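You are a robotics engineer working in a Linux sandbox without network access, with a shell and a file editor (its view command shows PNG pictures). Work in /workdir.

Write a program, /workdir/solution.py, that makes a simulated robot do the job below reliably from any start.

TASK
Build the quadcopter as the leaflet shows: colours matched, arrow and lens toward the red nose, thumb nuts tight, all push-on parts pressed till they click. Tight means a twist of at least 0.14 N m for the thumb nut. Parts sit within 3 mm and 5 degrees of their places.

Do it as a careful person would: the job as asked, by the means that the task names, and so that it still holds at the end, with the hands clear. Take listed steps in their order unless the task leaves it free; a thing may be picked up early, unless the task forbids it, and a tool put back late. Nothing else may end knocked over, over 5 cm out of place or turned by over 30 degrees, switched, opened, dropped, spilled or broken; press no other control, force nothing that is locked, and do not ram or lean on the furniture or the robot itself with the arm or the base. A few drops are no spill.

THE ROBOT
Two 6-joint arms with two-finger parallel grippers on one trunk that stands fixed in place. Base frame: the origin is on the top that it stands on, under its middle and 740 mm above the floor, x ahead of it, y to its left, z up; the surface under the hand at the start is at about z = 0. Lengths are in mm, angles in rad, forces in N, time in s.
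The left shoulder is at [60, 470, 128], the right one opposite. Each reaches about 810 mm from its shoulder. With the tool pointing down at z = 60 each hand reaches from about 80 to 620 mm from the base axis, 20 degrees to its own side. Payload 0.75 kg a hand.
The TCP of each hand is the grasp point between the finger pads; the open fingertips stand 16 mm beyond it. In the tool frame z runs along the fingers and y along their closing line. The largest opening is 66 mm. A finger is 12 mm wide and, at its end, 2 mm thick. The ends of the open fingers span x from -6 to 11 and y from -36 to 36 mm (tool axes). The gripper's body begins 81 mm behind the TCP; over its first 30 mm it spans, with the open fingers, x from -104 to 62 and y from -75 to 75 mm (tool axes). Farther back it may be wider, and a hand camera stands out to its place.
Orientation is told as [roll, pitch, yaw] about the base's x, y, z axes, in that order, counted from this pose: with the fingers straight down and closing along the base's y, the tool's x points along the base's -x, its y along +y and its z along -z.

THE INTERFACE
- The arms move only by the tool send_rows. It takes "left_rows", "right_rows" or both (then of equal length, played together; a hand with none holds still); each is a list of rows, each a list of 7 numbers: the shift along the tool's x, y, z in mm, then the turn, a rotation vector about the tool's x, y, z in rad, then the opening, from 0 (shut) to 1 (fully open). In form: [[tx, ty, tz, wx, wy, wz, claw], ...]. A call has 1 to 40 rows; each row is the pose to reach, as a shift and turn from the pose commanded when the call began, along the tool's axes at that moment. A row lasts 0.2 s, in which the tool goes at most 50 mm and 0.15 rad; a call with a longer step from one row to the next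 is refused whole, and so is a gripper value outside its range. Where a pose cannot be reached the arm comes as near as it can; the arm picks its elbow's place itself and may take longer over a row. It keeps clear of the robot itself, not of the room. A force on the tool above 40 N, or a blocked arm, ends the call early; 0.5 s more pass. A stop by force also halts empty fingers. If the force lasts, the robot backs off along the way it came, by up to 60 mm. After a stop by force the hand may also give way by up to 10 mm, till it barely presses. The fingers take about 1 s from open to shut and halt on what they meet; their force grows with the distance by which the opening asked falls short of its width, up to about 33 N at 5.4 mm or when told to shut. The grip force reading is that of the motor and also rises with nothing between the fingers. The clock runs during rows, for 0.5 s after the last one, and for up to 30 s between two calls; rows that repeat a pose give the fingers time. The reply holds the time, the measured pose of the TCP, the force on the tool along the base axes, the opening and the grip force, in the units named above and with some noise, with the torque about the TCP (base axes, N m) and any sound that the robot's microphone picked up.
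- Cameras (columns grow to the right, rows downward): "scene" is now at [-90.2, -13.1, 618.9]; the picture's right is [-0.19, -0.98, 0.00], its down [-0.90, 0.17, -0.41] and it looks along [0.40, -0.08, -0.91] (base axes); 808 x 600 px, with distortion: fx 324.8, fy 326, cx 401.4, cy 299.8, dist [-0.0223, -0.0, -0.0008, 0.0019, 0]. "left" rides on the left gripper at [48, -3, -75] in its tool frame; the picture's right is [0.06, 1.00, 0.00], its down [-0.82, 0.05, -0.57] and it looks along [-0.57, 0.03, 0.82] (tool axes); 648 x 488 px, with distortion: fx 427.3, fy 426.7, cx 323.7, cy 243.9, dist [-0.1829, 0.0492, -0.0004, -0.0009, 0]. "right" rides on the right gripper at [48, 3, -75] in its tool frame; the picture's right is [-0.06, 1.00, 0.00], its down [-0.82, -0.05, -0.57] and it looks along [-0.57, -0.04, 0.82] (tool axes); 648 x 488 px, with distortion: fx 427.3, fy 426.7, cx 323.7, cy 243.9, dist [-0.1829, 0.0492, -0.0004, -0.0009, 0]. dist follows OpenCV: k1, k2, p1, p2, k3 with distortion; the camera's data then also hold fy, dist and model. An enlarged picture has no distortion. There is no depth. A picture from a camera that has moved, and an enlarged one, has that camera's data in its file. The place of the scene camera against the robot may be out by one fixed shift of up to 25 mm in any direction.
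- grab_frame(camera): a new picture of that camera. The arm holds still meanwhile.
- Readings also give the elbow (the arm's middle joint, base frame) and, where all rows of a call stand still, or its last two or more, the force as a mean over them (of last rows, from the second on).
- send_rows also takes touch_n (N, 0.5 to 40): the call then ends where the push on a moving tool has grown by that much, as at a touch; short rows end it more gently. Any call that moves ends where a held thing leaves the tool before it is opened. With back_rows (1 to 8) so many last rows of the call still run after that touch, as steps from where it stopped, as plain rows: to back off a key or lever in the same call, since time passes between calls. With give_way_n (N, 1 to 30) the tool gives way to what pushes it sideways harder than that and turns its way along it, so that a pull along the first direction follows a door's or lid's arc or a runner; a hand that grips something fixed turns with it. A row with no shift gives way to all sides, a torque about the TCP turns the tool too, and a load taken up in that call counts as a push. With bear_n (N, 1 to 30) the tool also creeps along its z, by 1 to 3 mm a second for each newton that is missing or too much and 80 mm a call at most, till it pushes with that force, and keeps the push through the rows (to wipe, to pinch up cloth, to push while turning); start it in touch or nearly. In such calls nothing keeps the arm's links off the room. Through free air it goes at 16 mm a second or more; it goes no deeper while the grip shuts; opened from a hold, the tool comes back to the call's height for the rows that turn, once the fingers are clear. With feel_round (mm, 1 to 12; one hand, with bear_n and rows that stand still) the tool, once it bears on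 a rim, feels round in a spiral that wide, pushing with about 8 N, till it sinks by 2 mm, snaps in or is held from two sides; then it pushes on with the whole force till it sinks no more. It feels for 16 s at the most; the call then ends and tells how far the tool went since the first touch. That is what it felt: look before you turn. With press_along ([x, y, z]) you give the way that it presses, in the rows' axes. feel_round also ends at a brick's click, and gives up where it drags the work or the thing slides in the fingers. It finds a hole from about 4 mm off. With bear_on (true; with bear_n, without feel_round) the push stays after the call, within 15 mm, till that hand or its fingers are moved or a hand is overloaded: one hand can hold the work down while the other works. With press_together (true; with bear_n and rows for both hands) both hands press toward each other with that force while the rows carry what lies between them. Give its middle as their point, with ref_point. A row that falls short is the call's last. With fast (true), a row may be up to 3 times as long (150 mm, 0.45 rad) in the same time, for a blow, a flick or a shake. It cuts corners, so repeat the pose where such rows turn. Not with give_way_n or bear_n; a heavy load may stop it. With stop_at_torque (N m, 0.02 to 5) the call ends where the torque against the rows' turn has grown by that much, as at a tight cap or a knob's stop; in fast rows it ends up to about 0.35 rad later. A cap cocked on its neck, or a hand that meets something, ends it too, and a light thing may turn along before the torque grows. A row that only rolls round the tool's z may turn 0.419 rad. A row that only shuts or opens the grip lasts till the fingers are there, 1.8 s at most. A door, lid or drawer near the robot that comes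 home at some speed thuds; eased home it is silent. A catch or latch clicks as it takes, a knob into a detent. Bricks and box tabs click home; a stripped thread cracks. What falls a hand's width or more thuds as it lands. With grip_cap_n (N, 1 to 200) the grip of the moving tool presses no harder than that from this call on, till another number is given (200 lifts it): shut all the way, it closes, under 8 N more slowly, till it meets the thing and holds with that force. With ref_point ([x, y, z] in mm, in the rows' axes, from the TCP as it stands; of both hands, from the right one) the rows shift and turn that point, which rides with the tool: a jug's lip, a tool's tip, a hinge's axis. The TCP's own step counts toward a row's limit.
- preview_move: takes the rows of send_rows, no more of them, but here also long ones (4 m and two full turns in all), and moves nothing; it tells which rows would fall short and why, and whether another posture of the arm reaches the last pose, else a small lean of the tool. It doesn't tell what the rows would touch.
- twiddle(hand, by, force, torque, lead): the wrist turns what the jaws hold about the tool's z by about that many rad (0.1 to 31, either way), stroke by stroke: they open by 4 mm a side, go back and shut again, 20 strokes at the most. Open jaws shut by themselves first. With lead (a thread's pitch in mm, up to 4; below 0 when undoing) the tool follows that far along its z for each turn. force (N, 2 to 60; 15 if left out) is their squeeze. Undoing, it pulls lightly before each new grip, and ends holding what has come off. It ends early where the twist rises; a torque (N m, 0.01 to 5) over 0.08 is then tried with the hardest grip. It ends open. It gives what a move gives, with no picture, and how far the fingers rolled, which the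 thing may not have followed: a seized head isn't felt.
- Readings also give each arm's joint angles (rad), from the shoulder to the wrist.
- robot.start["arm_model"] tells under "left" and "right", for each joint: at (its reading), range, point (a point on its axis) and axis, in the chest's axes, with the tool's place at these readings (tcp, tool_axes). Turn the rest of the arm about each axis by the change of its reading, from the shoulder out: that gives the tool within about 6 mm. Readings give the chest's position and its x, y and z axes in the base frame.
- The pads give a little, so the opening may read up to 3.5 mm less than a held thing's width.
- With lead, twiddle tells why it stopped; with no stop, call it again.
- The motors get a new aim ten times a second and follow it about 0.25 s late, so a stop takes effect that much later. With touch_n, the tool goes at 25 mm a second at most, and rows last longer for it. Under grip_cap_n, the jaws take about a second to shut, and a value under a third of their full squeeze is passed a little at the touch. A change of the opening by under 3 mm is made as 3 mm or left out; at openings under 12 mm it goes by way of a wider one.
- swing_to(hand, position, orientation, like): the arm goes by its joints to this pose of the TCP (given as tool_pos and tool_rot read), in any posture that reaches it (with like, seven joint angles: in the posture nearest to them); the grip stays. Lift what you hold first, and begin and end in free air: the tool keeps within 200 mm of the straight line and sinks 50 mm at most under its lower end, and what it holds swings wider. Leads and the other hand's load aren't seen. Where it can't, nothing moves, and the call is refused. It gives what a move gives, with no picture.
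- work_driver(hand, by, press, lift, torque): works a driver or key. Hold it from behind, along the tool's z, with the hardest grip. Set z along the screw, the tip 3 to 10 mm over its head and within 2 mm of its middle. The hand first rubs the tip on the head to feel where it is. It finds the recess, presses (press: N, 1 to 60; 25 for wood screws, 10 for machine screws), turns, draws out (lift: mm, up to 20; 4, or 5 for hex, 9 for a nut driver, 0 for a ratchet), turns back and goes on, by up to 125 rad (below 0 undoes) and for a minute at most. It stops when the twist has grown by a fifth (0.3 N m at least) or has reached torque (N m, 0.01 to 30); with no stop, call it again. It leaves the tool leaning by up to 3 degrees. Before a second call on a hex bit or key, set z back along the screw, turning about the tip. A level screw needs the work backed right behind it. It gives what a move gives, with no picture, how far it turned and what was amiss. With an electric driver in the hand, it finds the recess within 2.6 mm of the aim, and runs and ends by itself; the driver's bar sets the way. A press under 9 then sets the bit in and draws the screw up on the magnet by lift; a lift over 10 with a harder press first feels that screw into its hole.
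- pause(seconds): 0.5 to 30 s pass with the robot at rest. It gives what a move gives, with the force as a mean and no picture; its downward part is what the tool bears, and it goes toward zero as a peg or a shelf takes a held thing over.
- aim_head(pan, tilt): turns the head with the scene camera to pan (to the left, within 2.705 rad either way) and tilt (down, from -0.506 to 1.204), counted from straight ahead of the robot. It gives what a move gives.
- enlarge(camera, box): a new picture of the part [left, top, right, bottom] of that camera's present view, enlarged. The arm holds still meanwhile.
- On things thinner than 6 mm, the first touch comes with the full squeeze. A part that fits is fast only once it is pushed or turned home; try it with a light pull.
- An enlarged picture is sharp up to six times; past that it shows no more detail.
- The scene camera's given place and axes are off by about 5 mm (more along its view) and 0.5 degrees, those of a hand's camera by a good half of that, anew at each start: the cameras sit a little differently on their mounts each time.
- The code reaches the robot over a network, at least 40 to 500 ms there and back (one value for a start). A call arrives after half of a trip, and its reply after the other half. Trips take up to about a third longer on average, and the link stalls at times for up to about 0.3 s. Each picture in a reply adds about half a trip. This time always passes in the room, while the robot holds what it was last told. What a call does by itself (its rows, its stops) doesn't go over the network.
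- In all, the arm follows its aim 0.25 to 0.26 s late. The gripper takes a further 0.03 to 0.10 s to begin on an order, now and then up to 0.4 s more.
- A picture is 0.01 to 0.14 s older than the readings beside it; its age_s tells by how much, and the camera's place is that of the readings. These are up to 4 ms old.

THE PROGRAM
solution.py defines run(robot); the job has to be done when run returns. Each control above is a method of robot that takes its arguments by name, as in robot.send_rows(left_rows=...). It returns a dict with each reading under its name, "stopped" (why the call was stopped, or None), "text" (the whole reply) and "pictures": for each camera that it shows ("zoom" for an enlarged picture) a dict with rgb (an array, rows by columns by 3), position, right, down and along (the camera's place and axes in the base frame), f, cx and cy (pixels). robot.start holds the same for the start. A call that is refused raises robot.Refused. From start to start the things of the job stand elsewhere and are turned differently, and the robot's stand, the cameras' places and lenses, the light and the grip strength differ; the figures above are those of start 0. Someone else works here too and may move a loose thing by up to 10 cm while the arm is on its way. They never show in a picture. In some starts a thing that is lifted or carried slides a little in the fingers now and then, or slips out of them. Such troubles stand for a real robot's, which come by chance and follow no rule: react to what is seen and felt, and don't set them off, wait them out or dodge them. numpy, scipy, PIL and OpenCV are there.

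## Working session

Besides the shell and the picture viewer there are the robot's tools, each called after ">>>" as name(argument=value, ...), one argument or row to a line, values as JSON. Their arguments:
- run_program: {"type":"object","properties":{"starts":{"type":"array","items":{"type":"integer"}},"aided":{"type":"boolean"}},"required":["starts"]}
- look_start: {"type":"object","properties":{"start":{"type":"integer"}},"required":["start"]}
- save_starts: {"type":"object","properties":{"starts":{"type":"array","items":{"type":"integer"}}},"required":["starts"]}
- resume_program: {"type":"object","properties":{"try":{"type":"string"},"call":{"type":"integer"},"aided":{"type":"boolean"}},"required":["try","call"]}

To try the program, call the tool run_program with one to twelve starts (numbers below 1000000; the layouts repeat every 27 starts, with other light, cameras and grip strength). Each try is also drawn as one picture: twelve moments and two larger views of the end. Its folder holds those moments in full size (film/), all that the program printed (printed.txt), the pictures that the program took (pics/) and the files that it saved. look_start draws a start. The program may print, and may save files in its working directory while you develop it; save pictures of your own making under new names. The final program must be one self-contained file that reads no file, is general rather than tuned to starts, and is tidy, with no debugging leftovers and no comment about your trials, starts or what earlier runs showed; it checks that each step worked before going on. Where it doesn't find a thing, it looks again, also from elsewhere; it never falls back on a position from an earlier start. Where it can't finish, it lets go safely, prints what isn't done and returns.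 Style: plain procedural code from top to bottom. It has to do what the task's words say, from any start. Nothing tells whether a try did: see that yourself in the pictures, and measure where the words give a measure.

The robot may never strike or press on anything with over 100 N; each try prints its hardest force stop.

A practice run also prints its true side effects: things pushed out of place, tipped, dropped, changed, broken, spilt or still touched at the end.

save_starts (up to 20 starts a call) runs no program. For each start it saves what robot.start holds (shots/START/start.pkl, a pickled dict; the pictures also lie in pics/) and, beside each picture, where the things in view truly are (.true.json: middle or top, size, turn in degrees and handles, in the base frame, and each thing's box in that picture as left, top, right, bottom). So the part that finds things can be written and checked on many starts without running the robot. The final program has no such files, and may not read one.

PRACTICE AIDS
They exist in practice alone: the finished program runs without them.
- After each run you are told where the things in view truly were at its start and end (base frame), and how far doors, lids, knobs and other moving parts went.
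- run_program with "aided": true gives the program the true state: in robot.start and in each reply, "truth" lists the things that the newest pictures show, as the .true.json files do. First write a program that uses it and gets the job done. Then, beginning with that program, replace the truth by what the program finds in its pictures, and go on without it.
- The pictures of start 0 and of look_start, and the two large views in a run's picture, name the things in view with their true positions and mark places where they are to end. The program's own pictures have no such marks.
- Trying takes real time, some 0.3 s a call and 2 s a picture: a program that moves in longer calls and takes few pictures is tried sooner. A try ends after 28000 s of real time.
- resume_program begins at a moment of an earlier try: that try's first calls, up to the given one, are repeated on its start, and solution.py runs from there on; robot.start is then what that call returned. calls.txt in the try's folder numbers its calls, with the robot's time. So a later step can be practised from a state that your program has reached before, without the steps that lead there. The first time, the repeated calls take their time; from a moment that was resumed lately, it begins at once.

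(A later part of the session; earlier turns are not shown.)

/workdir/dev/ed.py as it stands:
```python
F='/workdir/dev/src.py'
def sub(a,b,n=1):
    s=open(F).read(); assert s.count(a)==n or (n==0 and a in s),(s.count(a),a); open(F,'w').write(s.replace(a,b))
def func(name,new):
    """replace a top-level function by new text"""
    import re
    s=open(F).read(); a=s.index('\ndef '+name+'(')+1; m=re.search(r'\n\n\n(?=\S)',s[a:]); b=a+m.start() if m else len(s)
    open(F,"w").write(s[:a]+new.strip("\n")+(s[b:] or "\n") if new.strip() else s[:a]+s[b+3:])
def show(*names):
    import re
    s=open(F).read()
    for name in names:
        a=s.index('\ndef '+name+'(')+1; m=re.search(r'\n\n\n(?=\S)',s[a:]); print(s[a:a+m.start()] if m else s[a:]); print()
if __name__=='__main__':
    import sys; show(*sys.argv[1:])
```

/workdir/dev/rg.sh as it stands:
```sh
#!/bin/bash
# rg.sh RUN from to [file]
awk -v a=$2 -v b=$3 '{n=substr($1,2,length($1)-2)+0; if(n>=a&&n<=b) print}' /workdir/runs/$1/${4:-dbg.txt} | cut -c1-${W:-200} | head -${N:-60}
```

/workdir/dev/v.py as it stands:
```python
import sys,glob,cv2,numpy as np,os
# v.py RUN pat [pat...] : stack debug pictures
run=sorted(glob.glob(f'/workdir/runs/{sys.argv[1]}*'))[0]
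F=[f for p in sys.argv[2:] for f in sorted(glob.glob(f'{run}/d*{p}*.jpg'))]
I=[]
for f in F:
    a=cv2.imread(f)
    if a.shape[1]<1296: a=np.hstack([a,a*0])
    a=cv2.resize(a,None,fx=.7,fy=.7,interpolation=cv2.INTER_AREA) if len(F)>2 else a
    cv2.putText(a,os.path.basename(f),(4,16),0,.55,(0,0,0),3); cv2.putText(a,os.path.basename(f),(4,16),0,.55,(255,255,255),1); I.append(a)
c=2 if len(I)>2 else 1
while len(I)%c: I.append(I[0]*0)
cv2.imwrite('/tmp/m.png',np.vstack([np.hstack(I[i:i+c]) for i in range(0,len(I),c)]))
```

>>> run_program(
  starts=[139,140,141,142,143,144,145,146],
)

```text
start 139: the program ran to its end; ended at 3123 s after 1804 calls; force stops 0; side effects: none; picture: runs/081_start139/film.png
truly, at the start (base frame, mm): drone body middle [435.0, -99.0, 15.0], turned -33.0 degrees; motor arm middle [153.0, 71.0, 19.0], turned 100.0 degrees; motor arm middle [245.0, 214.0, 19.0], turned 88.0 degrees; motor arm middle [308.0, 98.0, 19.0], turned 87.0 degrees; motor arm middle [347.0, 314.0, 19.0], turned 68.0 degrees; top deck middle [432.0, 123.0, 7.0], turned 148.0 degrees; flight controller middle [314.0, -174.0, 7.0], turned 61.0 degrees; canopy middle [472.0, -307.0, 12.0], turned -77.0 degrees; battery pack middle [198.0, -320.0, 13.0], turned 73.0 degrees; drone camera middle [317.0, -434.0, 11.0], turned -8.0 degrees; propeller middle [199.0, -132.0, 9.0], turned 30.0 degrees; propeller middle [543.0, -314.0, 9.0], turned 115.0 degrees; propeller middle [278.0, -38.0, 9.0], turned 97.0 degrees; propeller middle [466.0, -533.0, 9.0], turned 3.0 degrees; thumb nut middle [249.0, 46.0, 7.0], turned -25.0 degrees; thumb nut middle [303.0, -507.0, 7.0], turned -62.0 degrees
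truly, at the end (base frame, mm): drone body middle [239.0, 33.0, 15.0], turned 99.0 degrees; motor arm middle [156.0, 79.0, 22.0], turned 144.0 degrees; motor arm middle [175.0, -35.0, 22.0], turned -126.0 degrees; motor arm middle [287.0, -17.0, 22.0], turned -36.0 degrees; motor arm middle [269.0, 95.0, 22.0], turned 54.0 degrees; top deck middle [204.0, 28.0, 24.0], turned 99.0 degrees; canopy middle [221.0, 30.0, 33.0], turned 9.0 degrees; battery pack middle [172.0, 23.0, 34.0], turned 99.0 degrees; drone camera middle [271.0, 38.0, 32.0], turned 98.0 degrees; antenna middle [137.0, 17.0, 44.0], turned -177.0 degrees; propeller middle [311.0, -34.0, 45.0], turned 172.0 degrees; propeller middle [158.0, -58.0, 45.0], turned -66.0 degrees; propeller middle [133.0, 96.0, 45.0], turned 83.0 degrees; propeller middle [286.0, 119.0, 45.0], turned -97.0 degrees; thumb nut middle [250.0, 69.0, 27.0], turned -4.0 degrees; thumb nut middle [260.0, 2.0, 27.0], turned -109.0 degrees
propeller: the body is not where it was
propeller: the body is not where it was
propeller: the body is not where it was
The quadcopter is built.

start 140: the program ran to its end; ended at 2543 s after 1679 calls; force stops 0; side effects: none; picture: runs/081_start140/film.png
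truly, at the start (base frame, mm): drone body middle [237.0, -91.0, 15.0], turned 45.0 degrees; motor arm middle [141.0, 107.0, 19.0], turned 118.0 degrees; motor arm middle [105.0, 271.0, 19.0], turned 51.0 degrees; motor arm middle [210.0, 221.0, 19.0], turned 93.0 degrees; motor arm middle [328.0, 345.0, 19.0], turned 123.0 degrees; top deck middle [396.0, 145.0, 7.0], turned 137.0 degrees; flight controller middle [400.0, -2.0, 7.0], turned -59.0 degrees; canopy middle [307.0, -502.0, 12.0], turned 0.0 degrees; battery pack middle [243.0, -403.0, 13.0], turned 128.0 degrees; drone camera middle [178.0, -398.0, 11.0], turned -6.0 degrees; antenna middle [211.0, 80.0, 8.0], turned 128.0 degrees; propeller middle [429.0, -238.0, 9.0], turned -31.0 degrees; propeller middle [496.0, -340.0, 9.0], turned 105.0 degrees; propeller middle [215.0, -317.0, 9.0], turned 31.0 degrees; propeller middle [397.0, -128.0, 9.0], turned -151.0 degrees; thumb nut middle [335.0, -232.0, 7.0], turned -135.0 degrees
truly, at the end (base frame, mm): drone body middle [228.0, -42.0, 15.0], turned 6.0 degrees; motor arm middle [176.0, -87.0, 22.0], turned -130.0 degrees; motor arm middle [163.0, 27.0, 22.0], turned 141.0 degrees; motor arm middle [277.0, 38.0, 22.0], turned 51.0 degrees; motor arm middle [289.0, -75.0, 22.0], turned -39.0 degrees; top deck middle [225.0, -7.0, 24.0], turned 6.0 degrees; canopy middle [227.0, -24.0, 33.0], turned 97.0 degrees; battery pack middle [221.0, 25.0, 34.0], turned 7.0 degrees; drone camera middle [232.0, -75.0, 32.0], turned 7.0 degrees; antenna middle [217.0, 60.0, 44.0], turned 99.0 degrees; propeller middle [295.0, 60.0, 45.0], turned 21.0 degrees; propeller middle [312.0, -93.0, 45.0], turned -68.0 degrees; propeller middle [157.0, -109.0, 45.0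], turned -9.0 degrees; propeller middle [141.0, 45.0, 45.0], turned -39.0 degrees; thumb nut middle [257.0, 13.0, 27.0], turned 9.0 degrees; thumb nut middle [196.0, -62.0, 27.0], turned 109.0 degrees
The quadcopter is built.

start 141: the program ran to its end; ended at 2120 s after 1509 calls; force stops 0; side effects: none; picture: runs/081_start141/film.png
truly, at the start (base frame, mm): drone body middle [212.0, 16.0, 15.0], turned -85.0 degrees; motor arm middle [233.0, 154.0, 19.0], turned 109.0 degrees; motor arm middle [233.0, 271.0, 19.0], turned 72.0 degrees; motor arm middle [424.0, 152.0, 19.0], turned 57.0 degrees; motor arm middle [292.0, 193.0, 19.0], turned 87.0 degrees; top deck middle [462.0, 294.0, 7.0], turned -74.0 degrees; flight controller middle [370.0, 10.0, 7.0], turned 137.0 degrees; canopy middle [411.0, -189.0, 12.0], turned -28.0 degrees; battery pack middle [128.0, -91.0, 13.0], turned -59.0 degrees; drone camera middle [273.0, -497.0, 11.0], turned -66.0 degrees; propeller middle [215.0, -313.0, 9.0], turned 119.0 degrees; propeller middle [283.0, -170.0, 9.0], turned -122.0 degrees; propeller middle [315.0, -305.0, 9.0], turned 63.0 degrees; propeller middle [423.0, -548.0, 9.0], turned -36.0 degrees; thumb nut middle [312.0, -43.0, 7.0], turned 44.0 degrees; thumb nut middle [462.0, -117.0, 7.0], turned 58.0 degrees
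truly, at the end (base frame, mm): drone body middle [209.0, 3.0, 15.0], turned -79.0 degrees; motor arm middle [293.0, -38.0, 22.0], turned -34.0 degrees; motor arm middle [182.0, -61.0, 22.0], turned -123.0 degrees; motor arm middle [158.0, 50.0, 22.0], turned 148.0 degrees; motor arm middle [271.0, 75.0, 22.0], turned 57.0 degrees; top deck middle [244.0, 10.0, 24.0], turned -79.0 degrees; canopy middle [226.0, 7.0, 33.0], turned 101.0 degrees; battery pack middle [276.0, 16.0, 34.0], turned 101.0 degrees; drone camera middle [177.0, -3.0, 32.0], turned -79.0 degrees; antenna middle [310.0, 23.0, 44.0], turned -18.0 degrees; propeller middle [134.0, 66.0, 45.0], turned -32.0 degrees; propeller middle [166.0, -85.0, 45.0], turned 148.0 degrees; propeller middle [317.0, -54.0, 45.0], turned -33.0 degrees; propeller middle [287.0, 99.0, 45.0], turned 87.0 degrees; thumb nut middle [200.0, -33.0, 27.0], turned 70.0 degrees; thumb nut middle [253.0, 47.0, 27.0], turned -173.0 degrees
The quadcopter is built.

start 142: the program ran to its end; ended at 3272 s after 1821 calls; force stops 0; side effects: none; picture: runs/081_start142/film.png
truly, at the start (base frame, mm): drone body middle [172.0, 27.0, 15.0], turned 16.0 degrees; motor arm middle [223.0, 246.0, 19.0], turned 63.0 degrees; motor arm middle [250.0, 392.0, 19.0], turned 115.0 degrees; motor arm middle [377.0, 233.0, 19.0], turned 80.0 degrees; motor arm middle [320.0, 399.0, 19.0], turned 99.0 degrees; top deck middle [492.0, 420.0, 7.0], turned 10.0 degrees; flight controller middle [314.0, 143.0, 7.0], turned 159.0 degrees; canopy middle [259.0, -237.0, 12.0], turned -15.0 degrees; battery pack middle [116.0, -178.0, 13.0], turned 101.0 degrees; propeller middle [272.0, 6.0, 9.0], turned 100.0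 degrees; propeller middle [645.0, -300.0, 9.0], turned 146.0 degrees; propeller middle [243.0, -348.0, 9.0], turned 21.0 degrees; propeller middle [381.0, -319.0, 9.0], turned -34.0 degrees; thumb nut middle [353.0, -10.0, 7.0], turned 145.0 degrees; thumb nut middle [463.0, -180.0, 7.0], turned 43.0 degrees; quadcopter leaflet middle [628.0, 8.0, 133.0], turned -84.0 degrees
truly, at the end (base frame, mm): drone body middle [235.0, 24.0, 15.0], turned 167.0 degrees; motor arm middle [300.0, 50.0, 22.0], turned 32.0 degrees; motor arm middle [275.0, -61.0, 22.0], turned -57.0 degrees; motor arm middle [163.0, -36.0, 22.0], turned -148.0 degrees; motor arm middle [189.0, 75.0, 22.0], turned 122.0 degrees; top deck middle [227.0, -11.0, 24.0], turned 167.0 degrees; canopy middle [231.0, 6.0, 33.0], turned -13.0 degrees; battery pack middle [220.0, -43.0, 34.0], turned 167.0 degrees; drone camera middle [243.0, 55.0, 32.0], turned 167.0 degrees; antenna middle [212.0, -77.0, 44.0], turned -136.0 degrees; propeller middle [325.0, 65.0, 45.0], turned 32.0 degrees; propeller middle [290.0, -86.0, 45.0], turned 3.0 degrees; propeller middle [139.0, -51.0, 45.0], turned -27.0 degrees; propeller middle [174.0, 100.0, 45.0], turned 122.0 degrees; thumb nut middle [206.0, 48.0, 27.0], turned -92.0 degrees; thumb nut middle [272.0, 32.0, 27.0], turned 126.0 degrees
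arm: the orange propeller is not where it was
The quadcopter is built.

start 143: the program ran to its end; ended at 2435 s after 1594 calls; force stops 0; side effects: none; picture: runs/081_start143/film.png
truly, at the start (base frame, mm): drone body middle [189.0, 25.0, 15.0], turned -93.0 degrees; motor arm middle [177.0, 257.0, 19.0], turned 84.0 degrees; motor arm middle [199.0, 407.0, 19.0], turned 98.0 degrees; motor arm middle [455.0, 222.0, 19.0], turned 50.0 degrees; motor arm middle [269.0, 420.0, 19.0], turned 99.0 degrees; top deck middle [525.0, 410.0, 7.0], turned -6.0 degrees; flight controller middle [474.0, 112.0, 7.0], turned -173.0 degrees; canopy middle [465.0, -127.0, 12.0], turned 131.0 degrees; battery pack middle [425.0, -448.0, 13.0], turned 92.0 degrees; drone camera middle [279.0, -310.0, 11.0], turned 38.0 degrees; antenna middle [258.0, 155.0, 8.0], turned -2.0 degrees; propeller middle [425.0, -37.0, 9.0], turned 130.0 degrees; propeller middle [215.0, -125.0, 9.0], turned 128.0 degrees; propeller middle [309.0, -218.0, 9.0], turned 119.0 degrees; propeller middle [398.0, -322.0, 9.0], turned -50.0 degrees; thumb nut middle [587.0, -278.0, 7.0], turned 103.0 degrees
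truly, at the end (base frame, mm): drone body middle [190.0, 3.0, 15.0], turned -90.0 degrees; motor arm middle [264.0, -53.0, 22.0], turned -44.0 degrees; motor arm middle [265.0, 60.0, 22.0], turned 45.0 degrees; motor arm middle [150.0, 61.0, 22.0], turned 134.0 degrees; motor arm middle [150.0, -53.0, 22.0], turned -135.0 degrees; top deck middle [225.0, 4.0, 24.0], turned -90.0 degrees; canopy middle [208.0, 4.0, 33.0], turned 0.0 degrees; battery pack middle [258.0, 4.0, 34.0], turned -90.0 degrees; drone camera middle [157.0, 4.0, 32.0], turned -90.0 degrees; antenna middle [293.0, 4.0, 44.0], turned -31.0 degrees; propeller middle [130.0, 82.0, 45.0], turned 14.0 degrees; propeller middle [130.0, -74.0, 45.0], turned -134.0 degrees; propeller middle [285.0, -74.0, 45.0], turned -165.0 degrees; propeller middle [285.0, 81.0, 45.0], turned 45.0 degrees; thumb nut middle [174.0, 37.0, 27.0], turned 56.0 degrees; thumb nut middle [241.0, 37.0, 27.0], turned 9.0 degrees
The quadcopter is built.

start 144: the program ran to its end; ended at 2736 s after 1565 calls; force stops 0; side effects: none; picture: runs/081_start144/film.png
truly, at the start (base frame, mm): drone body middle [332.0, 91.0, 15.0], turned -95.0 degrees; motor arm middle [183.0, 265.0, 19.0], turned 109.0 degrees; motor arm middle [217.0, 373.0, 19.0], turned 87.0 degrees; motor arm middle [316.0, 237.0, 19.0], turned 104.0 degrees; motor arm middle [291.0, 392.0, 19.0], turned 85.0 degrees; top deck middle [424.0, 288.0, 7.0], turned -161.0 degrees; flight controller middle [373.0, -32.0, 7.0], turned 170.0 degrees; canopy middle [519.0, -396.0, 12.0], turned -75.0 degrees; battery pack middle [346.0, -321.0, 13.0], turned 126.0 degrees; drone camera middle [305.0, -104.0, 11.0], turned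 -120.0 degrees; propeller middle [213.0, -282.0, 9.0], turned 80.0 degrees; propeller middle [427.0, -115.0, 9.0], turned -101.0 degrees; propeller middle [283.0, -422.0, 9.0], turned 77.0 degrees; propeller middle [493.0, -244.0, 9.0], turned -95.0 degrees; thumb nut middle [469.0, 95.0, 7.0], turned 38.0 degrees; thumb nut middle [452.0, -275.0, 7.0], turned 158.0 degrees
truly, at the end (base frame, mm): drone body middle [224.0, 46.0, 15.0], turned -173.0 degrees; motor arm middle [276.0, 93.0, 22.0], turned 53.0 degrees; motor arm middle [290.0, -20.0, 22.0], turned -37.0 degrees; motor arm middle [176.0, -34.0, 22.0], turned -128.0 degrees; motor arm middle [162.0, 78.0, 22.0], turned 143.0 degrees; top deck middle [227.0, 11.0, 24.0], turned -173.0 degrees; canopy middle [225.0, 28.0, 33.0], turned 7.0 degrees; battery pack middle [231.0, -21.0, 34.0], turned 8.0 degrees; drone camera middle [219.0, 79.0, 32.0], turned -173.0 degrees; antenna middle [236.0, -56.0, 44.0], turned -66.0 degrees; propeller middle [159.0, -57.0, 45.0], turned -37.0 degrees; propeller middle [139.0, 95.0, 45.0], turned -36.0 degrees; propeller middle [293.0, 116.0, 45.0], turned -97.0 degrees; propeller middle [313.0, -37.0, 45.0], turned -156.0 degrees; thumb nut middle [188.0, 58.0, 27.0], turned 145.0 degrees; thumb nut middle [255.0, 67.0, 27.0], turned -175.0 degrees
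nut: the nut is not where it was
The quadcopter is built.

start 145: the program ran to its end; ended at 2681 s after 1830 calls; force stops 0; side effects: none; picture: runs/081_start145/film.png
truly, at the start (base frame, mm): drone body middle [294.0, -59.0, 15.0], turned -9.0 degrees; motor arm middle [222.0, 131.0, 19.0], turned 109.0 degrees; motor arm middle [228.0, 254.0, 19.0], turned 115.0 degrees; motor arm middle [399.0, 94.0, 19.0], turned 101.0 degrees; motor arm middle [319.0, 315.0, 19.0], turned 110.0 degrees; top deck middle [455.0, 350.0, 7.0], turned -151.0 degrees; flight controller middle [48.0, -228.0, 7.0], turned 27.0 degrees; canopy middle [349.0, -578.0, 12.0], turned 22.0 degrees; battery pack middle [445.0, -190.0, 13.0], turned 7.0 degrees; drone camera middle [132.0, -312.0, 11.0], turned 47.0 degrees; antenna middle [182.0, 363.0, 8.0], turned 25.0 degrees; propeller middle [414.0, -86.0, 9.0], turned -155.0 degrees; propeller middle [485.0, -339.0, 9.0], turned -107.0 degrees; propeller middle [504.0, 46.0, 9.0], turned -89.0 degrees; propeller middle [219.0, -470.0, 9.0], turned 143.0 degrees; thumb nut middle [288.0, -258.0, 7.0], turned 178.0 degrees
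truly, at the end (base frame, mm): drone body middle [248.0, -16.0, 15.0], turned 97.0 degrees; motor arm middle [168.0, 32.0, 22.0], turned 141.0 degrees; motor arm middle [281.0, 45.0, 22.0], turned 51.0 degrees; motor arm middle [294.0, -68.0, 22.0], turned -39.0 degrees; motor arm middle [181.0, -82.0, 22.0], turned -128.0 degrees; top deck middle [213.0, -20.0, 24.0], turned 96.0 degrees; canopy middle [231.0, -18.0, 33.0], turned 6.0 degrees; battery pack middle [181.0, -23.0, 34.0], turned 96.0 degrees; drone camera middle [281.0, -13.0, 32.0], turned 95.0 degrees; antenna middle [146.0, -27.0, 44.0], turned -171.0 degrees; propeller middle [146.0, 51.0, 45.0], turned -39.0 degrees; propeller middle [163.0, -105.0, 45.0], turned 142.0 degrees; propeller middle [316.0, -87.0, 45.0], turned -69.0 degrees; propeller middle [299.0, 67.0, 45.0], turned 21.0 degrees; thumb nut middle [269.0, -48.0, 27.0], turned 101.0 degrees; thumb nut middle [261.0, 20.0, 27.0], turned 19.0 degrees
deck: the deck does not sit right
deck: the deck is not where it was
deck: the deck is not to be seen on the table
battery: the battery is not where it was
The quadcopter is built.

start 146: the program ran to its end; ended at 2707 s after 1862 calls; force stops 0; side effects: none; picture: runs/081_start146/film.png
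truly, at the start (base frame, mm): drone body middle [330.0, 53.0, 15.0], turned -8.0 degrees; motor arm middle [252.0, 207.0, 19.0], turned 61.0 degrees; motor arm middle [261.0, 336.0, 19.0], turned 89.0 degrees; motor arm middle [321.0, 246.0, 19.0], turned 88.0 degrees; motor arm middle [308.0, 373.0, 19.0], turned 93.0 degrees; top deck middle [489.0, 295.0, 7.0], turned 94.0 degrees; flight controller middle [415.0, -397.0, 7.0], turned 18.0 degrees; canopy middle [326.0, -61.0, 12.0], turned -101.0 degrees; battery pack middle [408.0, -108.0, 13.0], turned -49.0 degrees; drone camera middle [217.0, -98.0, 11.0], turned -17.0 degrees; antenna middle [249.0, 508.0, 8.0], turned -33.0 degrees; propeller middle [288.0, -185.0, 9.0], turned 176.0 degrees; propeller middle [405.0, -287.0, 9.0], turned 45.0 degrees; propeller middle [547.0, -335.0, 9.0], turned -55.0 degrees; propeller middle [491.0, -454.0, 9.0], turned 61.0 degrees; thumb nut middle [202.0, 39.0, 7.0], turned 1.0 degrees
truly, at the end (base frame, mm): drone body middle [245.0, -8.0, 15.0], turned 107.0 degrees; motor arm middle [158.0, 25.0, 22.0], turned 151.0 degrees; motor arm middle [266.0, 58.0, 22.0], turned 62.0 degrees; motor arm middle [300.0, -50.0, 22.0], turned -26.0 degrees; motor arm middle [190.0, -84.0, 22.0], turned -119.0 degrees; top deck middle [212.0, -19.0, 24.0], turned 107.0 degrees; canopy middle [228.0, -14.0, 33.0], turned -73.0 degrees; battery pack middle [181.0, -29.0, 34.0], turned -72.0 degrees; drone camera middle [277.0, 1.0, 32.0], turned 107.0 degrees; antenna middle [147.0, -39.0, 44.0], turned -133.0 degrees; propeller middle [132.0, 39.0, 45.0], turned -29.0 degrees; propeller middle [280.0, 84.0, 45.0], turned -148.0 degrees; propeller middle [326.0, -63.0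, 45.0], turned -116.0 degrees; propeller middle [176.0, -109.0, 45.0], turned -59.0 degrees; thumb nut middle [251.0, 29.0, 27.0], turned 44.0 degrees; thumb nut middle [186.0, 9.0, 27.0], turned 90.0 degrees
battery: the battery slipped out of the fingers
The quadcopter is built.
```

```bash
cd /workdir/runs; for r in 081_start1*; do echo == $r $(grep -c pinched $r/dbg.txt) pinches; grep "ARMS\|SETBACK\|STOP" $r/dbg.txt | cut -c1-75 | head -24; done
```

```text
== 081_start139 6 pinches
[70]    STOP left [87.6, 195.6, 19.7] [0.016, 0.098, 3.14] [0.3, 0.9, 1.5] 
[99]    STOP left [439.5, 286.7, 19.0] [-0.005, -0.099, 0.778] [-2.2, 1.3, 
[581] ARMS  1.6 (0.7)  0.9 (0.8) -2.5 (0.7)  1.6 (0.8) bare [ 0.29 -0.16  0
[689] ARMS -1.1 (0.7) -0.5 (0.8) -2.5 (0.7) -1.7 (0.8) bare [ 0.12  0.37  0
[774] ARMS -0.6 (0.7) -1.2 (0.6) -2.7 (0.6) -0.5 (0.7) bare [-0.05  0.06  0
[971] ARMS -0.6 (0.7) -0.7 (0.8) -2.6 (0.7) -0.2 (0.8) bare [ 0.02  0.11  0
[1048] ARMS -0.5 (0.7) -0.7 (0.8)  0.5 (0.7) -0.2 (0.8) bare [-0.03  0.09  
[1691] SETBACK propeller 3 the body is not where it was
[1703] SETBACK propeller 3 the body is not where it was
[1716] SETBACK propeller 3 the body is not where it was
[1803] ARMS -0.5 (0.6) -0.6 (0.8)  0.5 (0.6) -0.3 (0.7) bare [-0.11  0.04  
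== 081_start140 7 pinches
[557] ARMS  3.1 (0.8)  3.2 (0.8) -2.9 (0.8)  3.0 (0.8) bare [ 0.12 -0.16  0
[663] ARMS  1.7 (0.8)  1.7 (0.8) -2.8 (0.8)  1.0 (0.8) bare [-0.07 -0.33  0
[784] ARMS  0.8 (0.8)  0.3 (0.8) -2.8 (0.8) -0.4 (0.8) bare [-0.05 -0.23  0
[914] ARMS  0.9 (0.7)  0.5 (0.8) -2.3 (0.7) -0.7 (0.8) bare [ 0.04 -0.09  0
[983] ARMS  0.9 (0.7)  0.6 (0.8) -0.0 (0.7) -0.7 (0.8) bare [ 0.07 -0.11  0
[1678] ARMS  0.9 (0.8)  0.4 (0.8) -0.1 (0.6) -0.6 (0.8) bare [-0.04  0.01  
== 081_start141 0 pinches
[65]    STOP left [293.5, 363.9, 19.7] [0.002, 0.056, -2.348] [-0.5, 0.3, 1
[146]    STOP right [107.7, -177.3, 32.1] [0.023, 0.045, -0.063] [-0.1, -1.
[576] ARMS  0.7 (0.7) -0.4 (0.8) -3.1 (0.6)  1.1 (0.7) bare [-0.33  0.04  0
[779] ARMS  0.8 (0.7) -0.0 (0.8)  0.4 (0.6)  1.1 (0.7) bare [-0.21 -0.08  0
[970]    STOP right [313.4, -392.6, 20.1] [0.038, 0.143, 0.466] [-1.8, -1.7
[1508] ARMS  0.9 (0.6)  0.1 (0.7)  0.5 (0.7)  1.5 (0.7) bare [ 0.04 -0.05  
== 081_start142 6 pinches
[53] SETBACK arm 0 the orange propeller is not where it was
[86]    STOP left [108.7, 220.5, 16.7] [-0.007, 0.033, 3.121] [-0.2, 2.6, 0
[164]    STOP right [211.6, -158.4, 22.3] [0.016, 0.016, -0.035] [1.9, 3.2,
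[576] ARMS  0.7 (0.8)  2.7 (0.8) -3.0 (0.7) -1.0 (0.6) bare [0.   0.8  0.13
[668] ARMS  1.1 (0.8)  2.0 (0.8) -3.2 (0.7) -1.6 (0.6) bare [-0.04  0.57  0
[782] ARMS -0.2 (0.8) -0.5 (0.8) -3.0 (0.7) -0.8 (0.6) bare [-0.17  0.24  0
[932] ARMS -0.2 (0.8)  0.1 (0.9)  2.9 (0.7) -0.6 (0.6) bare [-0.19  0.29  0
[1007] ARMS -0.1 (0.8)  0.2 (0.9)  1.2 (0.7) -0.3 (0.7) bare [-0.1   0.05  
[1820] ARMS -0.2 (0.6)  0.2 (0.8)  1.2 (0.7) -0.5 (0.7) bare [-0.07  0.05  
== 081_start143 2 pinches
[64]    STOP right [350.5, -163.2, 20.6] [-0.018, 0.051, -0.035] [-2.0, -1.
[474] ARMS  0.5 (0.7)  2.7 (0.9)  0.7 (0.7) -0.4 (0.9) bare [-0.43 -0.37  0
[544] ARMS  0.4 (0.7)  0.2 (0.8) -0.3 (0.7) -0.4 (0.9) bare [-0.11 -0.14  0
[762] ARMS  0.3 (0.7)  0.6 (0.8)  3.1 (0.7) -0.4 (0.9) bare [-0.14 -0.23  0
[831] ARMS  0.4 (0.7)  0.5 (0.9)  0.3 (0.7) -0.6 (0.9) bare [-0.15 -0.1   0
[1593] ARMS  0.5 (0.6)  0.8 (0.8)  0.6 (0.5) -0.3 (0.8) bare [ 0.03 -0.09 -
== 081_start144 3 pinches
[411] SETBACK nut 0 the nut is not where it was
[542] ARMS  2.9 (0.7)  2.9 (0.8) -2.9 (0.8)  2.6 (0.7) bare [ 0.8   0.57  0
[652] ARMS  0.8 (0.7) -0.7 (0.8) -2.9 (0.7) -0.5 (0.6) bare [0.48 0.29 0.21
[796] ARMS  0.8 (0.7) -0.5 (0.8)  1.3 (0.7)  0.1 (0.6) bare [ 0.24  0.08  0
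[1564] ARMS  1.0 (0.6) -0.6 (0.7)  1.0 (0.7)  0.4 (0.7) bare [ 0.14 -0.08  
== 081_start145 3 pinches
[65]    STOP left [110.5, 142.0, 22.5] [0.007, 0.03, -0.044] [-0.4, 1.1, -1
[402] SETBACK deck None the deck does not sit right
[410] SETBACK deck None the deck is not where it was
[467] SETBACK deck None the deck is not to be seen on the table
[600] ARMS -1.5 (0.8)  0.4 (0.8) -2.9 (0.7) -2.3 (0.8) bare [ 0.4   0.41  0
[694] ARMS -0.2 (0.8)  0.5 (0.9) -3.0 (0.7) -1.0 (0.8) bare [ 0.25  0.37  0
[890] ARMS -0.1 (0.8)  0.8 (0.8) -2.8 (0.7) -0.8 (0.8) bare [ 0.06  0.16  0
[986] ARMS -0.1 (0.8)  0.2 (0.9)  0.2 (0.6) -1.2 (0.8) bare [ 0.19 -0.03  0
[1403] SETBACK battery None the battery is not where it was
[1829] ARMS -0.1 (0.7) -0.2 (0.7)  0.1 (0.5) -0.8 (0.8) bare [ 0.01 -0.21  
== 081_start146 6 pinches
[94]    STOP right [151.7, -167.0, 23.5] [0.052, 0.014, -0.04] [1.4, 2.6, 3
[121]    STOP left [241.9, 21.6, 18.2] [0.059, -0.038, -0.059] [-0.3, -1.7,
[502] ARMS  1.4 (0.8) -0.9 (0.8) -0.2 (0.7)  2.9 (0.8) bare [ 0.01 -0.14  0
[609] ARMS -1.0 (0.7) -1.2 (0.8) -1.3 (0.7) -2.2 (0.8) bare [ 0.08  0.34  0
[721] ARMS  0.4 (0.7) -0.0 (0.8) -0.9 (0.7)  1.4 (0.8) bare [-0.16  0.02  0
[956] ARMS  0.3 (0.7) -0.0 (0.8) -1.2 (0.7)  1.7 (0.8) bare [ 0.09  0.07  0
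[1315]    STOP right [193.0, 144.4, 24.9] [0.002, 0.29, -0.829] [-1.9, -4.9
[1421]    STOP right [406.4, -99.1, 72.3] [0.033, -0.021, 0.667] [4.3, 4.4,
[1421] SETBACK battery None the battery slipped out of the fingers
[1861] ARMS  0.3 (0.7) -0.6 (0.6) -1.3 (0.6)  1.8 (0.7) bare [-0.11 -0.05  
```

```bash
cd /workdir/runs; for r in 081_start14[1256]; do grep -h "set_jaws pick\|sink set_down" $r/moves.txt | cut -c1-80 | grep -B1 "sink set_down" | grep -v "^--" | paste - - | awk '{print}' | sed 's/dq \[[^]]*//g' | cut -c1-150; done; cd ../dev; N=70 W=170 ./rg.sh 081_start139 1670 1730
```

```text
[57] set_jaws pick l tip [238.09 141.26   4.76] ] F [	[65] sink set_down l tip [299.75 368.21   5.62] 
[82] set_jaws pick l tip [313.68 -44.12   4.71] ] F [	[91] sink set_down l tip [350.85 138.38   4.97] ] F [
[108] set_jaws pick l tip [371.56  10.71   6.35] ] F 	[117] sink set_down l tip [370.57 199.22   6.54] ] F 
[137] set_jaws pick r tip [129.37 -90.09  12.69] ] F 	[146] sink set_down r tip [ 110.38 -179.47   12.96] ]
[166] set_jaws pick l tip [168.03 143.37   5.83] ] F 	[176] sink set_down l tip [113.12 159.35  39.35] ] F 
[196] set_jaws pick r tip [ 284.85 -170.31    2.42] ]	[205] sink set_down r tip [ 451.23 -278.64    2.86] ]
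[962] set_jaws pick r tip [ 221.15 -415.06    4.53] ]	[970] sink set_down r tip [ 311.17 -399.68    4.41] 
[76] set_jaws pick l tip [317.94  53.92   2.46] ] F [	[86] sink set_down l tip [110.01 219.04   4.21] 
[104] set_jaws pick l tip [167.88  40.87   1.61] ] F 	[113] sink set_down l tip [232.86  13.28   1.77] ] F 
[129] set_jaws pick l tip [354.62 -10.67   4.92] ] F 	[138] sink set_down l tip [390.92 139.66   5.2 ] ] F 
[156] set_jaws pick r tip [ 219.68 -132.87    4.42] ]	[164] sink set_down r tip [ 210.19 -159.82    4.53] 
[1183] set_jaws pick r tip [ 193.12 -452.91    4.56] ] sink set_down r tip [ 308.16 -400.72    4.27] 
[1530] set_jaws pick l tip [444.25 220.18   6.06] ] F	[1539] sink set_down l tip [452.59 241.35  39.5 ] ] F
[1702] set_jaws pick r tip [ 646.54 -303.42    7.01] ] sink set_down r tip [ 450.46 -300.19    7.15] 
[56] set_jaws pick l tip [158.82  55.64   4.74] ] F [	[65] sink set_down l tip [109.95 140.74   5.84] 
[86] set_jaws pick r tip [299.03 -43.3    3.15] ] F [	[96] sink set_down r tip [231.88 -15.88   3.46] ] F [
[941] set_jaws pick r tip [213.03 -19.11   1.35] ] F 	[949] sink set_down r tip [233.01 -13.89   1.72] ] F 
[1528] set_jaws pick l tip [201.71 372.85   6.58] ] F	[1538] sink set_down l tip [232.44 280.18  40.46] ] F
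[1754] set_jaws pick l tip [506.74  46.37   5.47] ] F	[1764] sink set_down l tip [411.98 157.98   6.59] 
[56] set_jaws pick l tip [200.74  34.8    5.2 ] ] F [	[65] sink set_down l tip [129.88 179.95   5.99] ] F [
[86] set_jaws pick r tip [322.32 -67.82   4.57] ] F [	[94] sink set_down r tip [ 150.56 -179.29    6.55] ] 
[112] set_jaws pick l tip [330.96  63.8    1.92] ] F 	[121] sink set_down l tip [231.94  14.88   2.25] ] F 
[1305] set_jaws pick r tip [212.61 -99.34   7.16] ] F	[1315] sink set_down r tip [193.17 136.76   6.11] 
[1444] set_jaws pick r tip [368.18 -91.25  12.38] ] F	[1452] sink set_down r tip [ 389.11 -138.55   13.89] 
[1475] set_jaws pick r tip [ 388.79 -137.85   13.56] ] sink set_down r tip [ 391.23 -138.26   12.41] 
[1612] set_jaws pick l tip [271.5  493.94   6.32] ] F	[1622] sink set_down l tip [312.17 402.12  41.24] 
[1670]    lower 5.91 [-0.01 -1.03  6.52]
[1671]    lower 4.21 [ 0.04 -0.1   4.31]
[1672]    lower 2.51 [0.19 0.51 2.94]
[1673]    lower 0.81 [0.03 0.16 0.94]
[1674]    lower -0.89 [0.15 0.32 0.36]
[1675]    lower -2.59 [0.29 0.56 0.27]
[1676]    nudge [0.27 0.42 0.25]
[1676] ATTEMPT purple propeller (0, 0) height 0.25
[1677]    pressed 9 -0.1 [0.9, 1.1, 15.0] [181.06 -79.04]
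[1678]    pressed 13 -0.17 [0.9, 3.5, 18.6] [180.9 -79.2]
[1679]    pressed 17 -0.22 [0.0, -3.1, 18.5] [180.7  -79.23]
[1680]    pressed 20 -0.4 [0.6, -2.4, 21.2] [180.79 -79.27]
[1681] send_rows TEXT None ['heard: snap']
[1681]    pressed 23 -1.58 [3.4, 6.8, 26.3] [180.85 -79.34]
[1687]   observe body 0.68 [-0.69 -0.37 -0.84 -0.16  0.07  0.06]
[1687] CHECK purple propeller True q 0.64 off seat [ 0.03 -0.01  0.51 -0.86  1.87 -0.13]
[1687] CHECKPOINT propeller2 cpu 163 real 2665
[1687] ===== carry body 0.0 left [242.23  10.16  33.73] [222.76  30.16] pinch x 0.0 False
[1691] SETBACK propeller 3 the body is not where it was
[1691] CHECKPOINT setback cpu 164 real 2671
[1697]   match body [(0.28, 9)]
[1697] ===== carry body 0.0 left [242.93  10.19  33.51] [223.49  30.17] pinch x 0.0 False
[1703] SETBACK propeller 3 the body is not where it was
[1703] CHECKPOINT setback cpu 166 real 2687
[1710]   match body [(0.21, 9)]
[1710] ===== carry body 0.0 right [242.57  10.16  33.52] [263.09  10.14] pinch x 0.0 False
[1716] SETBACK propeller 3 the body is not where it was
[1716] CHECKPOINT setback cpu 168 real 2704
[1723]   match body [(0.23, 9)]
[1723] ===== carry body 0.1 right [242.85  10.15  33.52] [223.35  30.13] pinch x 0.0 False
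[1728]   observe body 0.53 [-0.24  0.06  0.37  0.27 -0.01  0.22]
```

```bash
cd /workdir/dev; python ed.py confirm site_cost choose_site stretch find_drone search; python v.py 081_start139 1691 1703 1716 1728; N=30 W=170 ./rg.sh 081_start139 1728 1760
```

```text
def confirm(w, shot, part):
    """Makes sure from nearby that a part lies as the map has it; else corrects the map and gives up the move."""
    where = middle_of(part)
    raised = where[2] > apply(part["rest"], part["middle"])[2] + 2.5
    if len(part["rests"]) > 1 and part["kind"] != "antenna": w["about"] = part; dump(w, shot, 'tipped')  #D
    merit, pose = 1.0, part["pose"]
    if not raised and not part.get("built"):
        matches = [best_match(w, shot, part, all_turns(part, where, rest), 25, part["pose"]) for rest in part["rests"]]
        if part["kind"] in ("nut", "canopy") and len(matches) > 1 and matches[-1][0]:
            del matches[0 if shows_underside(shot, part, matches[-1][1]) else -1]
        merit, pose, information = max(matches, key=lambda match: match[0])
        if part["kind"] == "battery" and len(matches) > 1 and merit:
            pose = label_side_found(shot, part, pose)
    if merit > 0.15:
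        if norm(apply(pose, part["middle"]) - where) > 14 or not turned_alike(part, pose, part["pose"]):
            put_on_map(w, part, pose)
            learn(w, shot, part, pose, information)
            raise Setback(f"the {name_of(part)} lies otherwise than it did")
        if not raised:
            doubt(w, part, [3, 3, 0, 0, 0, 0.05])
        elif w["body"]["pose"] is not None:
            observe(w, shot, w["body"])
        if observe(w, shot, part, 0 if raised else 15):
            return
        doubt(w, part, [3, 3, 8, 0.12, 0.12, 0.05])
        if not raised and part is not w["body"] and observe(w, shot, part, 15, least=0.55):
            raise Setback(f"the {name_of(part)} leans on something")
    lose(part, where)
    if part is not w["body"]:
        take_stock(w, shot)
    raise Setback(f"the {name_of(part)} is not where it was")

def site_cost(site):
    """How awkward the drone is to work on there."""
    motors = np.array([apply(site @ corner, (STUD_CIRCLE + MOTOR_REACH, 0, 0)) for corner in CORNERS])
    studs = np.array([apply(site @ corner, (STUD_CIRCLE, 0, 0)) for corner in CORNERS])
    places = np.vstack([motors, studs, apply(site, [(x, 0, 0) for x in set(TRAYS.values())])])
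    near_pole = np.maximum(np.repeat([135, 170, 135], 4) - norm(places[:, :2] - POLE, axis=1), 0) / 15
    either = np.minimum(*(stretch(hand, places) for hand in HANDS))
    return (near_pole ** 2).sum() + either.sum() + 0.25 * sum(stretch(hand, places).sum() for hand in HANDS)

def choose_site(w):
    """The place to build the drone: in reach of both hands and with little to clear away."""
    sites = [w["body"]["pose"]] + [shift(x, y) @ turn(0, 0, yaw) for x in range(190, 261, 14) for y in range(-45, 46, 15)
                                   for yaw in np.arange(24) * PI / 12]
    costs = np.array([site_cost(site) for site in sites]) - 1.5 * (np.arange(len(sites)) == 0)
    return sites[min(np.argsort(costs)[:200],
                     key=lambda k: costs[k] + 1.2 * sum(on_site(sites[k], part, ROOM) for part in lying(w, w["body"])))]

def stretch(hand, places):
    """A rough cost of working at these places."""
    reach = norm(np.asarray(places)[..., :2] - SHOULDER[hand][:2], axis=-1)
    return (np.maximum(reach - 470, 0) / 60) ** 2 + (np.maximum(250 - reach, 0) / 40) ** 2

def find_drone(w, shot):
    """Looks for the partly built drone around its last place."""
    body = w["body"]
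    merit, pose, information = best_match(w, shot, body, all_turns(body, body["last"], body["rest"]), 140)
    if merit > 0.14:
        put_on_map(w, body, pose)
        learn(w, shot, body, pose, information)

def search(w, part):
    """Looks for a part that is not on the map, first near its last place; failing that, it may be on its seat."""
    part["sought"] = True
    for hand, goal in sorted(lookouts(w, 1.0), key=lambda lookout: norm(lookout[1][:2, 3] - part["last"][:2])):
        look_out(w, hand, goal)
        if part["pose"] is not None:
            return
    expect_tipping(w, part)
    if "ideal" in part and on_seat(w, part["kind"], part["corner"]) is None:
        part.update(place="drone", seat=part["ideal"])
        rebuild_drone(w)
    raise Setback(f"the {name_of(part)} is not to be seen on the table")

[1728]   observe body 0.53 [-0.24  0.06  0.37  0.27 -0.01  0.22]
[1732]   observe body 0.43 [-0.06  0.21 -0.21  0.07 -0.08 -0.01]
[1737] closed 59.0 32.9 [-0.01 -0.05  0.28  0.03  0.01 -0.25]
[1740] grip body q 0.44 16 change [-0.   -0.04 -0.   -0.1  -0.33  0.13] open 59.0
[1742] grip body q 0.39 16 change [ 0.03  0.05  0.05 -0.06 -0.05 -0.01] open 59.0
[1752]   observe body 0.57 [ 0.27  0.59  0.28  0.29  0.03 -0.07]
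[1752] ===== fetch orange propeller 3 3.9 right lean 20.05 [ 201.3  -130.26    8.85]
[1755]   match orange propeller [(0.66, 30)]
[1755]   observe orange propeller 0.67 [0.21 0.32 0.86 0.68 0.57 0.11]
[1759]   observe orange propeller 0.64 [-0.13  0.12  0.41  1.25  0.59 -0.04]
```

View /tmp/m.png

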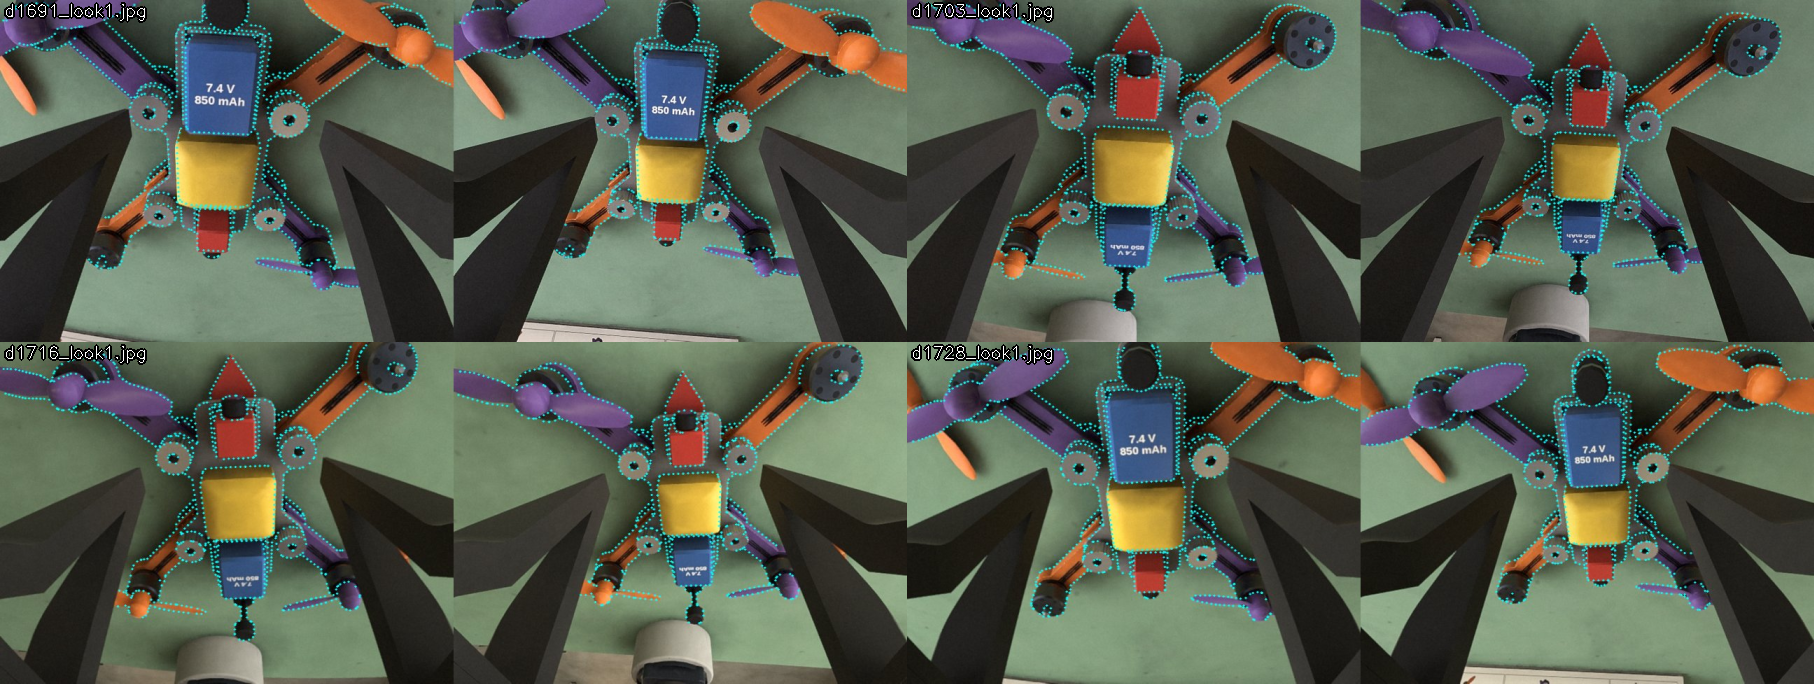

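```bash
cd /workdir/dev; ls; wc -l src.py; python ed.py confirm observe set_down
```

```text
ba.pkl
ba.py
bun.py
bun1.py
bun2.py
cal.pkl
cal1.py
cal2.py
cal3.py
d0000_x.jpg
dbg.py
det1.py
det2.py
ds.py
e.py
e1.py
e10.py
e11.py
e12.py
e2.py
e20.py
e21.py
e22.py
e3.py
e4.py
e5.py
e6.py
e7.py
e8.py
e9.py
ed.py
final.sh
fing.py
fr.py
fr2.py
fr3.py
ini.py
kin1.py
lay.py
lf.py
lg.sh
mk.sh
mont.py
off.py
old
pm.py
poses.pkl
ps.py
ps2.py
pv1.py
pv2.py
pv3.py
pv4.py
pv5.py
rep.py
rests.py
rg.sh
s0000_grip.pkl
sm.sh
src.py
stats.py
sv1.py
sv2.py
sv3.py
t1.py
t2.py
t3.py
t50.py
t51.py
t52.py
t53.py
t54.py
t55.py
t60.py
t61.py
t62.py
t63.py
t64.py
t70.py
t71.py
t72.py
t80.py
t81.py
t82.py
t_b.py
t_c.py
t_g.py
t_g2.py
t_m2.py
t_m3.py
t_m4.py
t_m5.py
t_mount.py
t_rests.py
undef.py
v.py
x0.py
x1.py
x10.py
x10b.py
x11.py
x11b.py
x12.py
x12b.py
x13.py
x13b.py
x14.py
x14b.py
x15.py
x15b.py
x16.py
x16b.py
x17.py
x17b.py
x2.py
x20.py
x21.py
x22.py
x23.py
x24.py
x25.py
x26.py
x28.py
x29.py
x3.py
x30.py
x31.py
x32.py
x33.py
x34.py
x35.py
x36.py
x37.py
x4.py
x5.py
x6.py
x7.py
x8.py
x8b.py
x9.py
x9b.py
xl2.py
xlib.py
2445 src.py
def confirm(w, shot, part):
    """Makes sure from nearby that a part lies as the map has it; else corrects the map and gives up the move."""
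    where = middle_of(part)
    raised = where[2] > apply(part["rest"], part["middle"])[2] + 2.5
    if len(part["rests"]) > 1 and part["kind"] != "antenna": w["about"] = part; dump(w, shot, 'tipped')  #D
    merit, pose = 1.0, part["pose"]
    if not raised and not part.get("built"):
        matches = [best_match(w, shot, part, all_turns(part, where, rest), 25, part["pose"]) for rest in part["rests"]]
        if part["kind"] in ("nut", "canopy") and len(matches) > 1 and matches[-1][0]:
            del matches[0 if shows_underside(shot, part, matches[-1][1]) else -1]
        merit, pose, information = max(matches, key=lambda match: match[0])
        if part["kind"] == "battery" and len(matches) > 1 and merit:
            pose = label_side_found(shot, part, pose)
    if merit > 0.15:
        if norm(apply(pose, part["middle"]) - where) > 14 or not turned_alike(part, pose, part["pose"]):
            put_on_map(w, part, pose)
            learn(w, shot, part, pose, information)
            raise Setback(f"the {name_of(part)} lies otherwise than it did")
        if not raised:
            doubt(w, part, [3, 3, 0, 0, 0, 0.05])
        elif w["body"]["pose"] is not None:
            observe(w, shot, w["body"])
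        if observe(w, shot, part, 0 if raised else 15):
            return
        doubt(w, part, [3, 3, 8, 0.12, 0.12, 0.05])
        if not raised and part is not w["body"] and observe(w, shot, part, 15, least=0.55):
            raise Setback(f"the {name_of(part)} leans on something")
    lose(part, where)
    if part is not w["body"]:
        take_stock(w, shot)
    raise Setback(f"the {name_of(part)} is not where it was")

def observe(w, shot, part, reach=0.0, least=None):
    """Checks that a part lies where the map has it, give or take reach mm, and improves the map by it."""
    pose = part["pose"]
    if reach:
        score, pose = scan(shot, part, [pose], reach)[0]
        if score < 0.25:
            return False
    spread = np.hypot(3 * np.sqrt(np.diag(surprise(w, shot, part, pose)[2])), [2 + reach / 3] * 3 + [0.02] * 3)
    pose, quality, information = refine(w, shot, part, pose, spread)
    say('  observe', name_of(part), quality, deg(gap(part["pose"], pose)))  #D
    return quality > (least or (0.22 if part is w["body"] else 0.35)) and learn(w, shot, part, pose, information)

def set_down(w, hand, part, goal):
    """Lays the held part on the table and looks how it has come to lie."""
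    part["last"] = apply(goal, part["middle"])
    travel(w, hand, within_reach(hand, shift(0, 0, 35) @ goal @ inv(part["grip"])))
    fit_grip(w, take_shot(w, hand), part, 0)
    tool = goal @ inv(part["grip"])
    move_to(w, hand, shift(0, 0, 12) @ tool)
    point = apply(part["grip"], part["middle"])
    steer(w, hand, point, shift(0, 0, 4) @ tool, 3, 8)
    sink(w, hand, point, -7 * UP, 1, touch_n=14)
    part.update(place="table", failed=[])
    put_on_map(w, part, true_tool(w, hand) @ part["grip"], (5, 5, 0.15, 0.003, 0.003, 0.1))
    let_go(w, hand, 55)
    move_to(w, hand, overlook(w, hand, part, tool), FULL_OPENING)
    shot = look_at(w, hand, part)
    dbg_pic(shot, 'down', [(part["solids"], part["pose"])])  #D
    confirm(w, shot, part)
```

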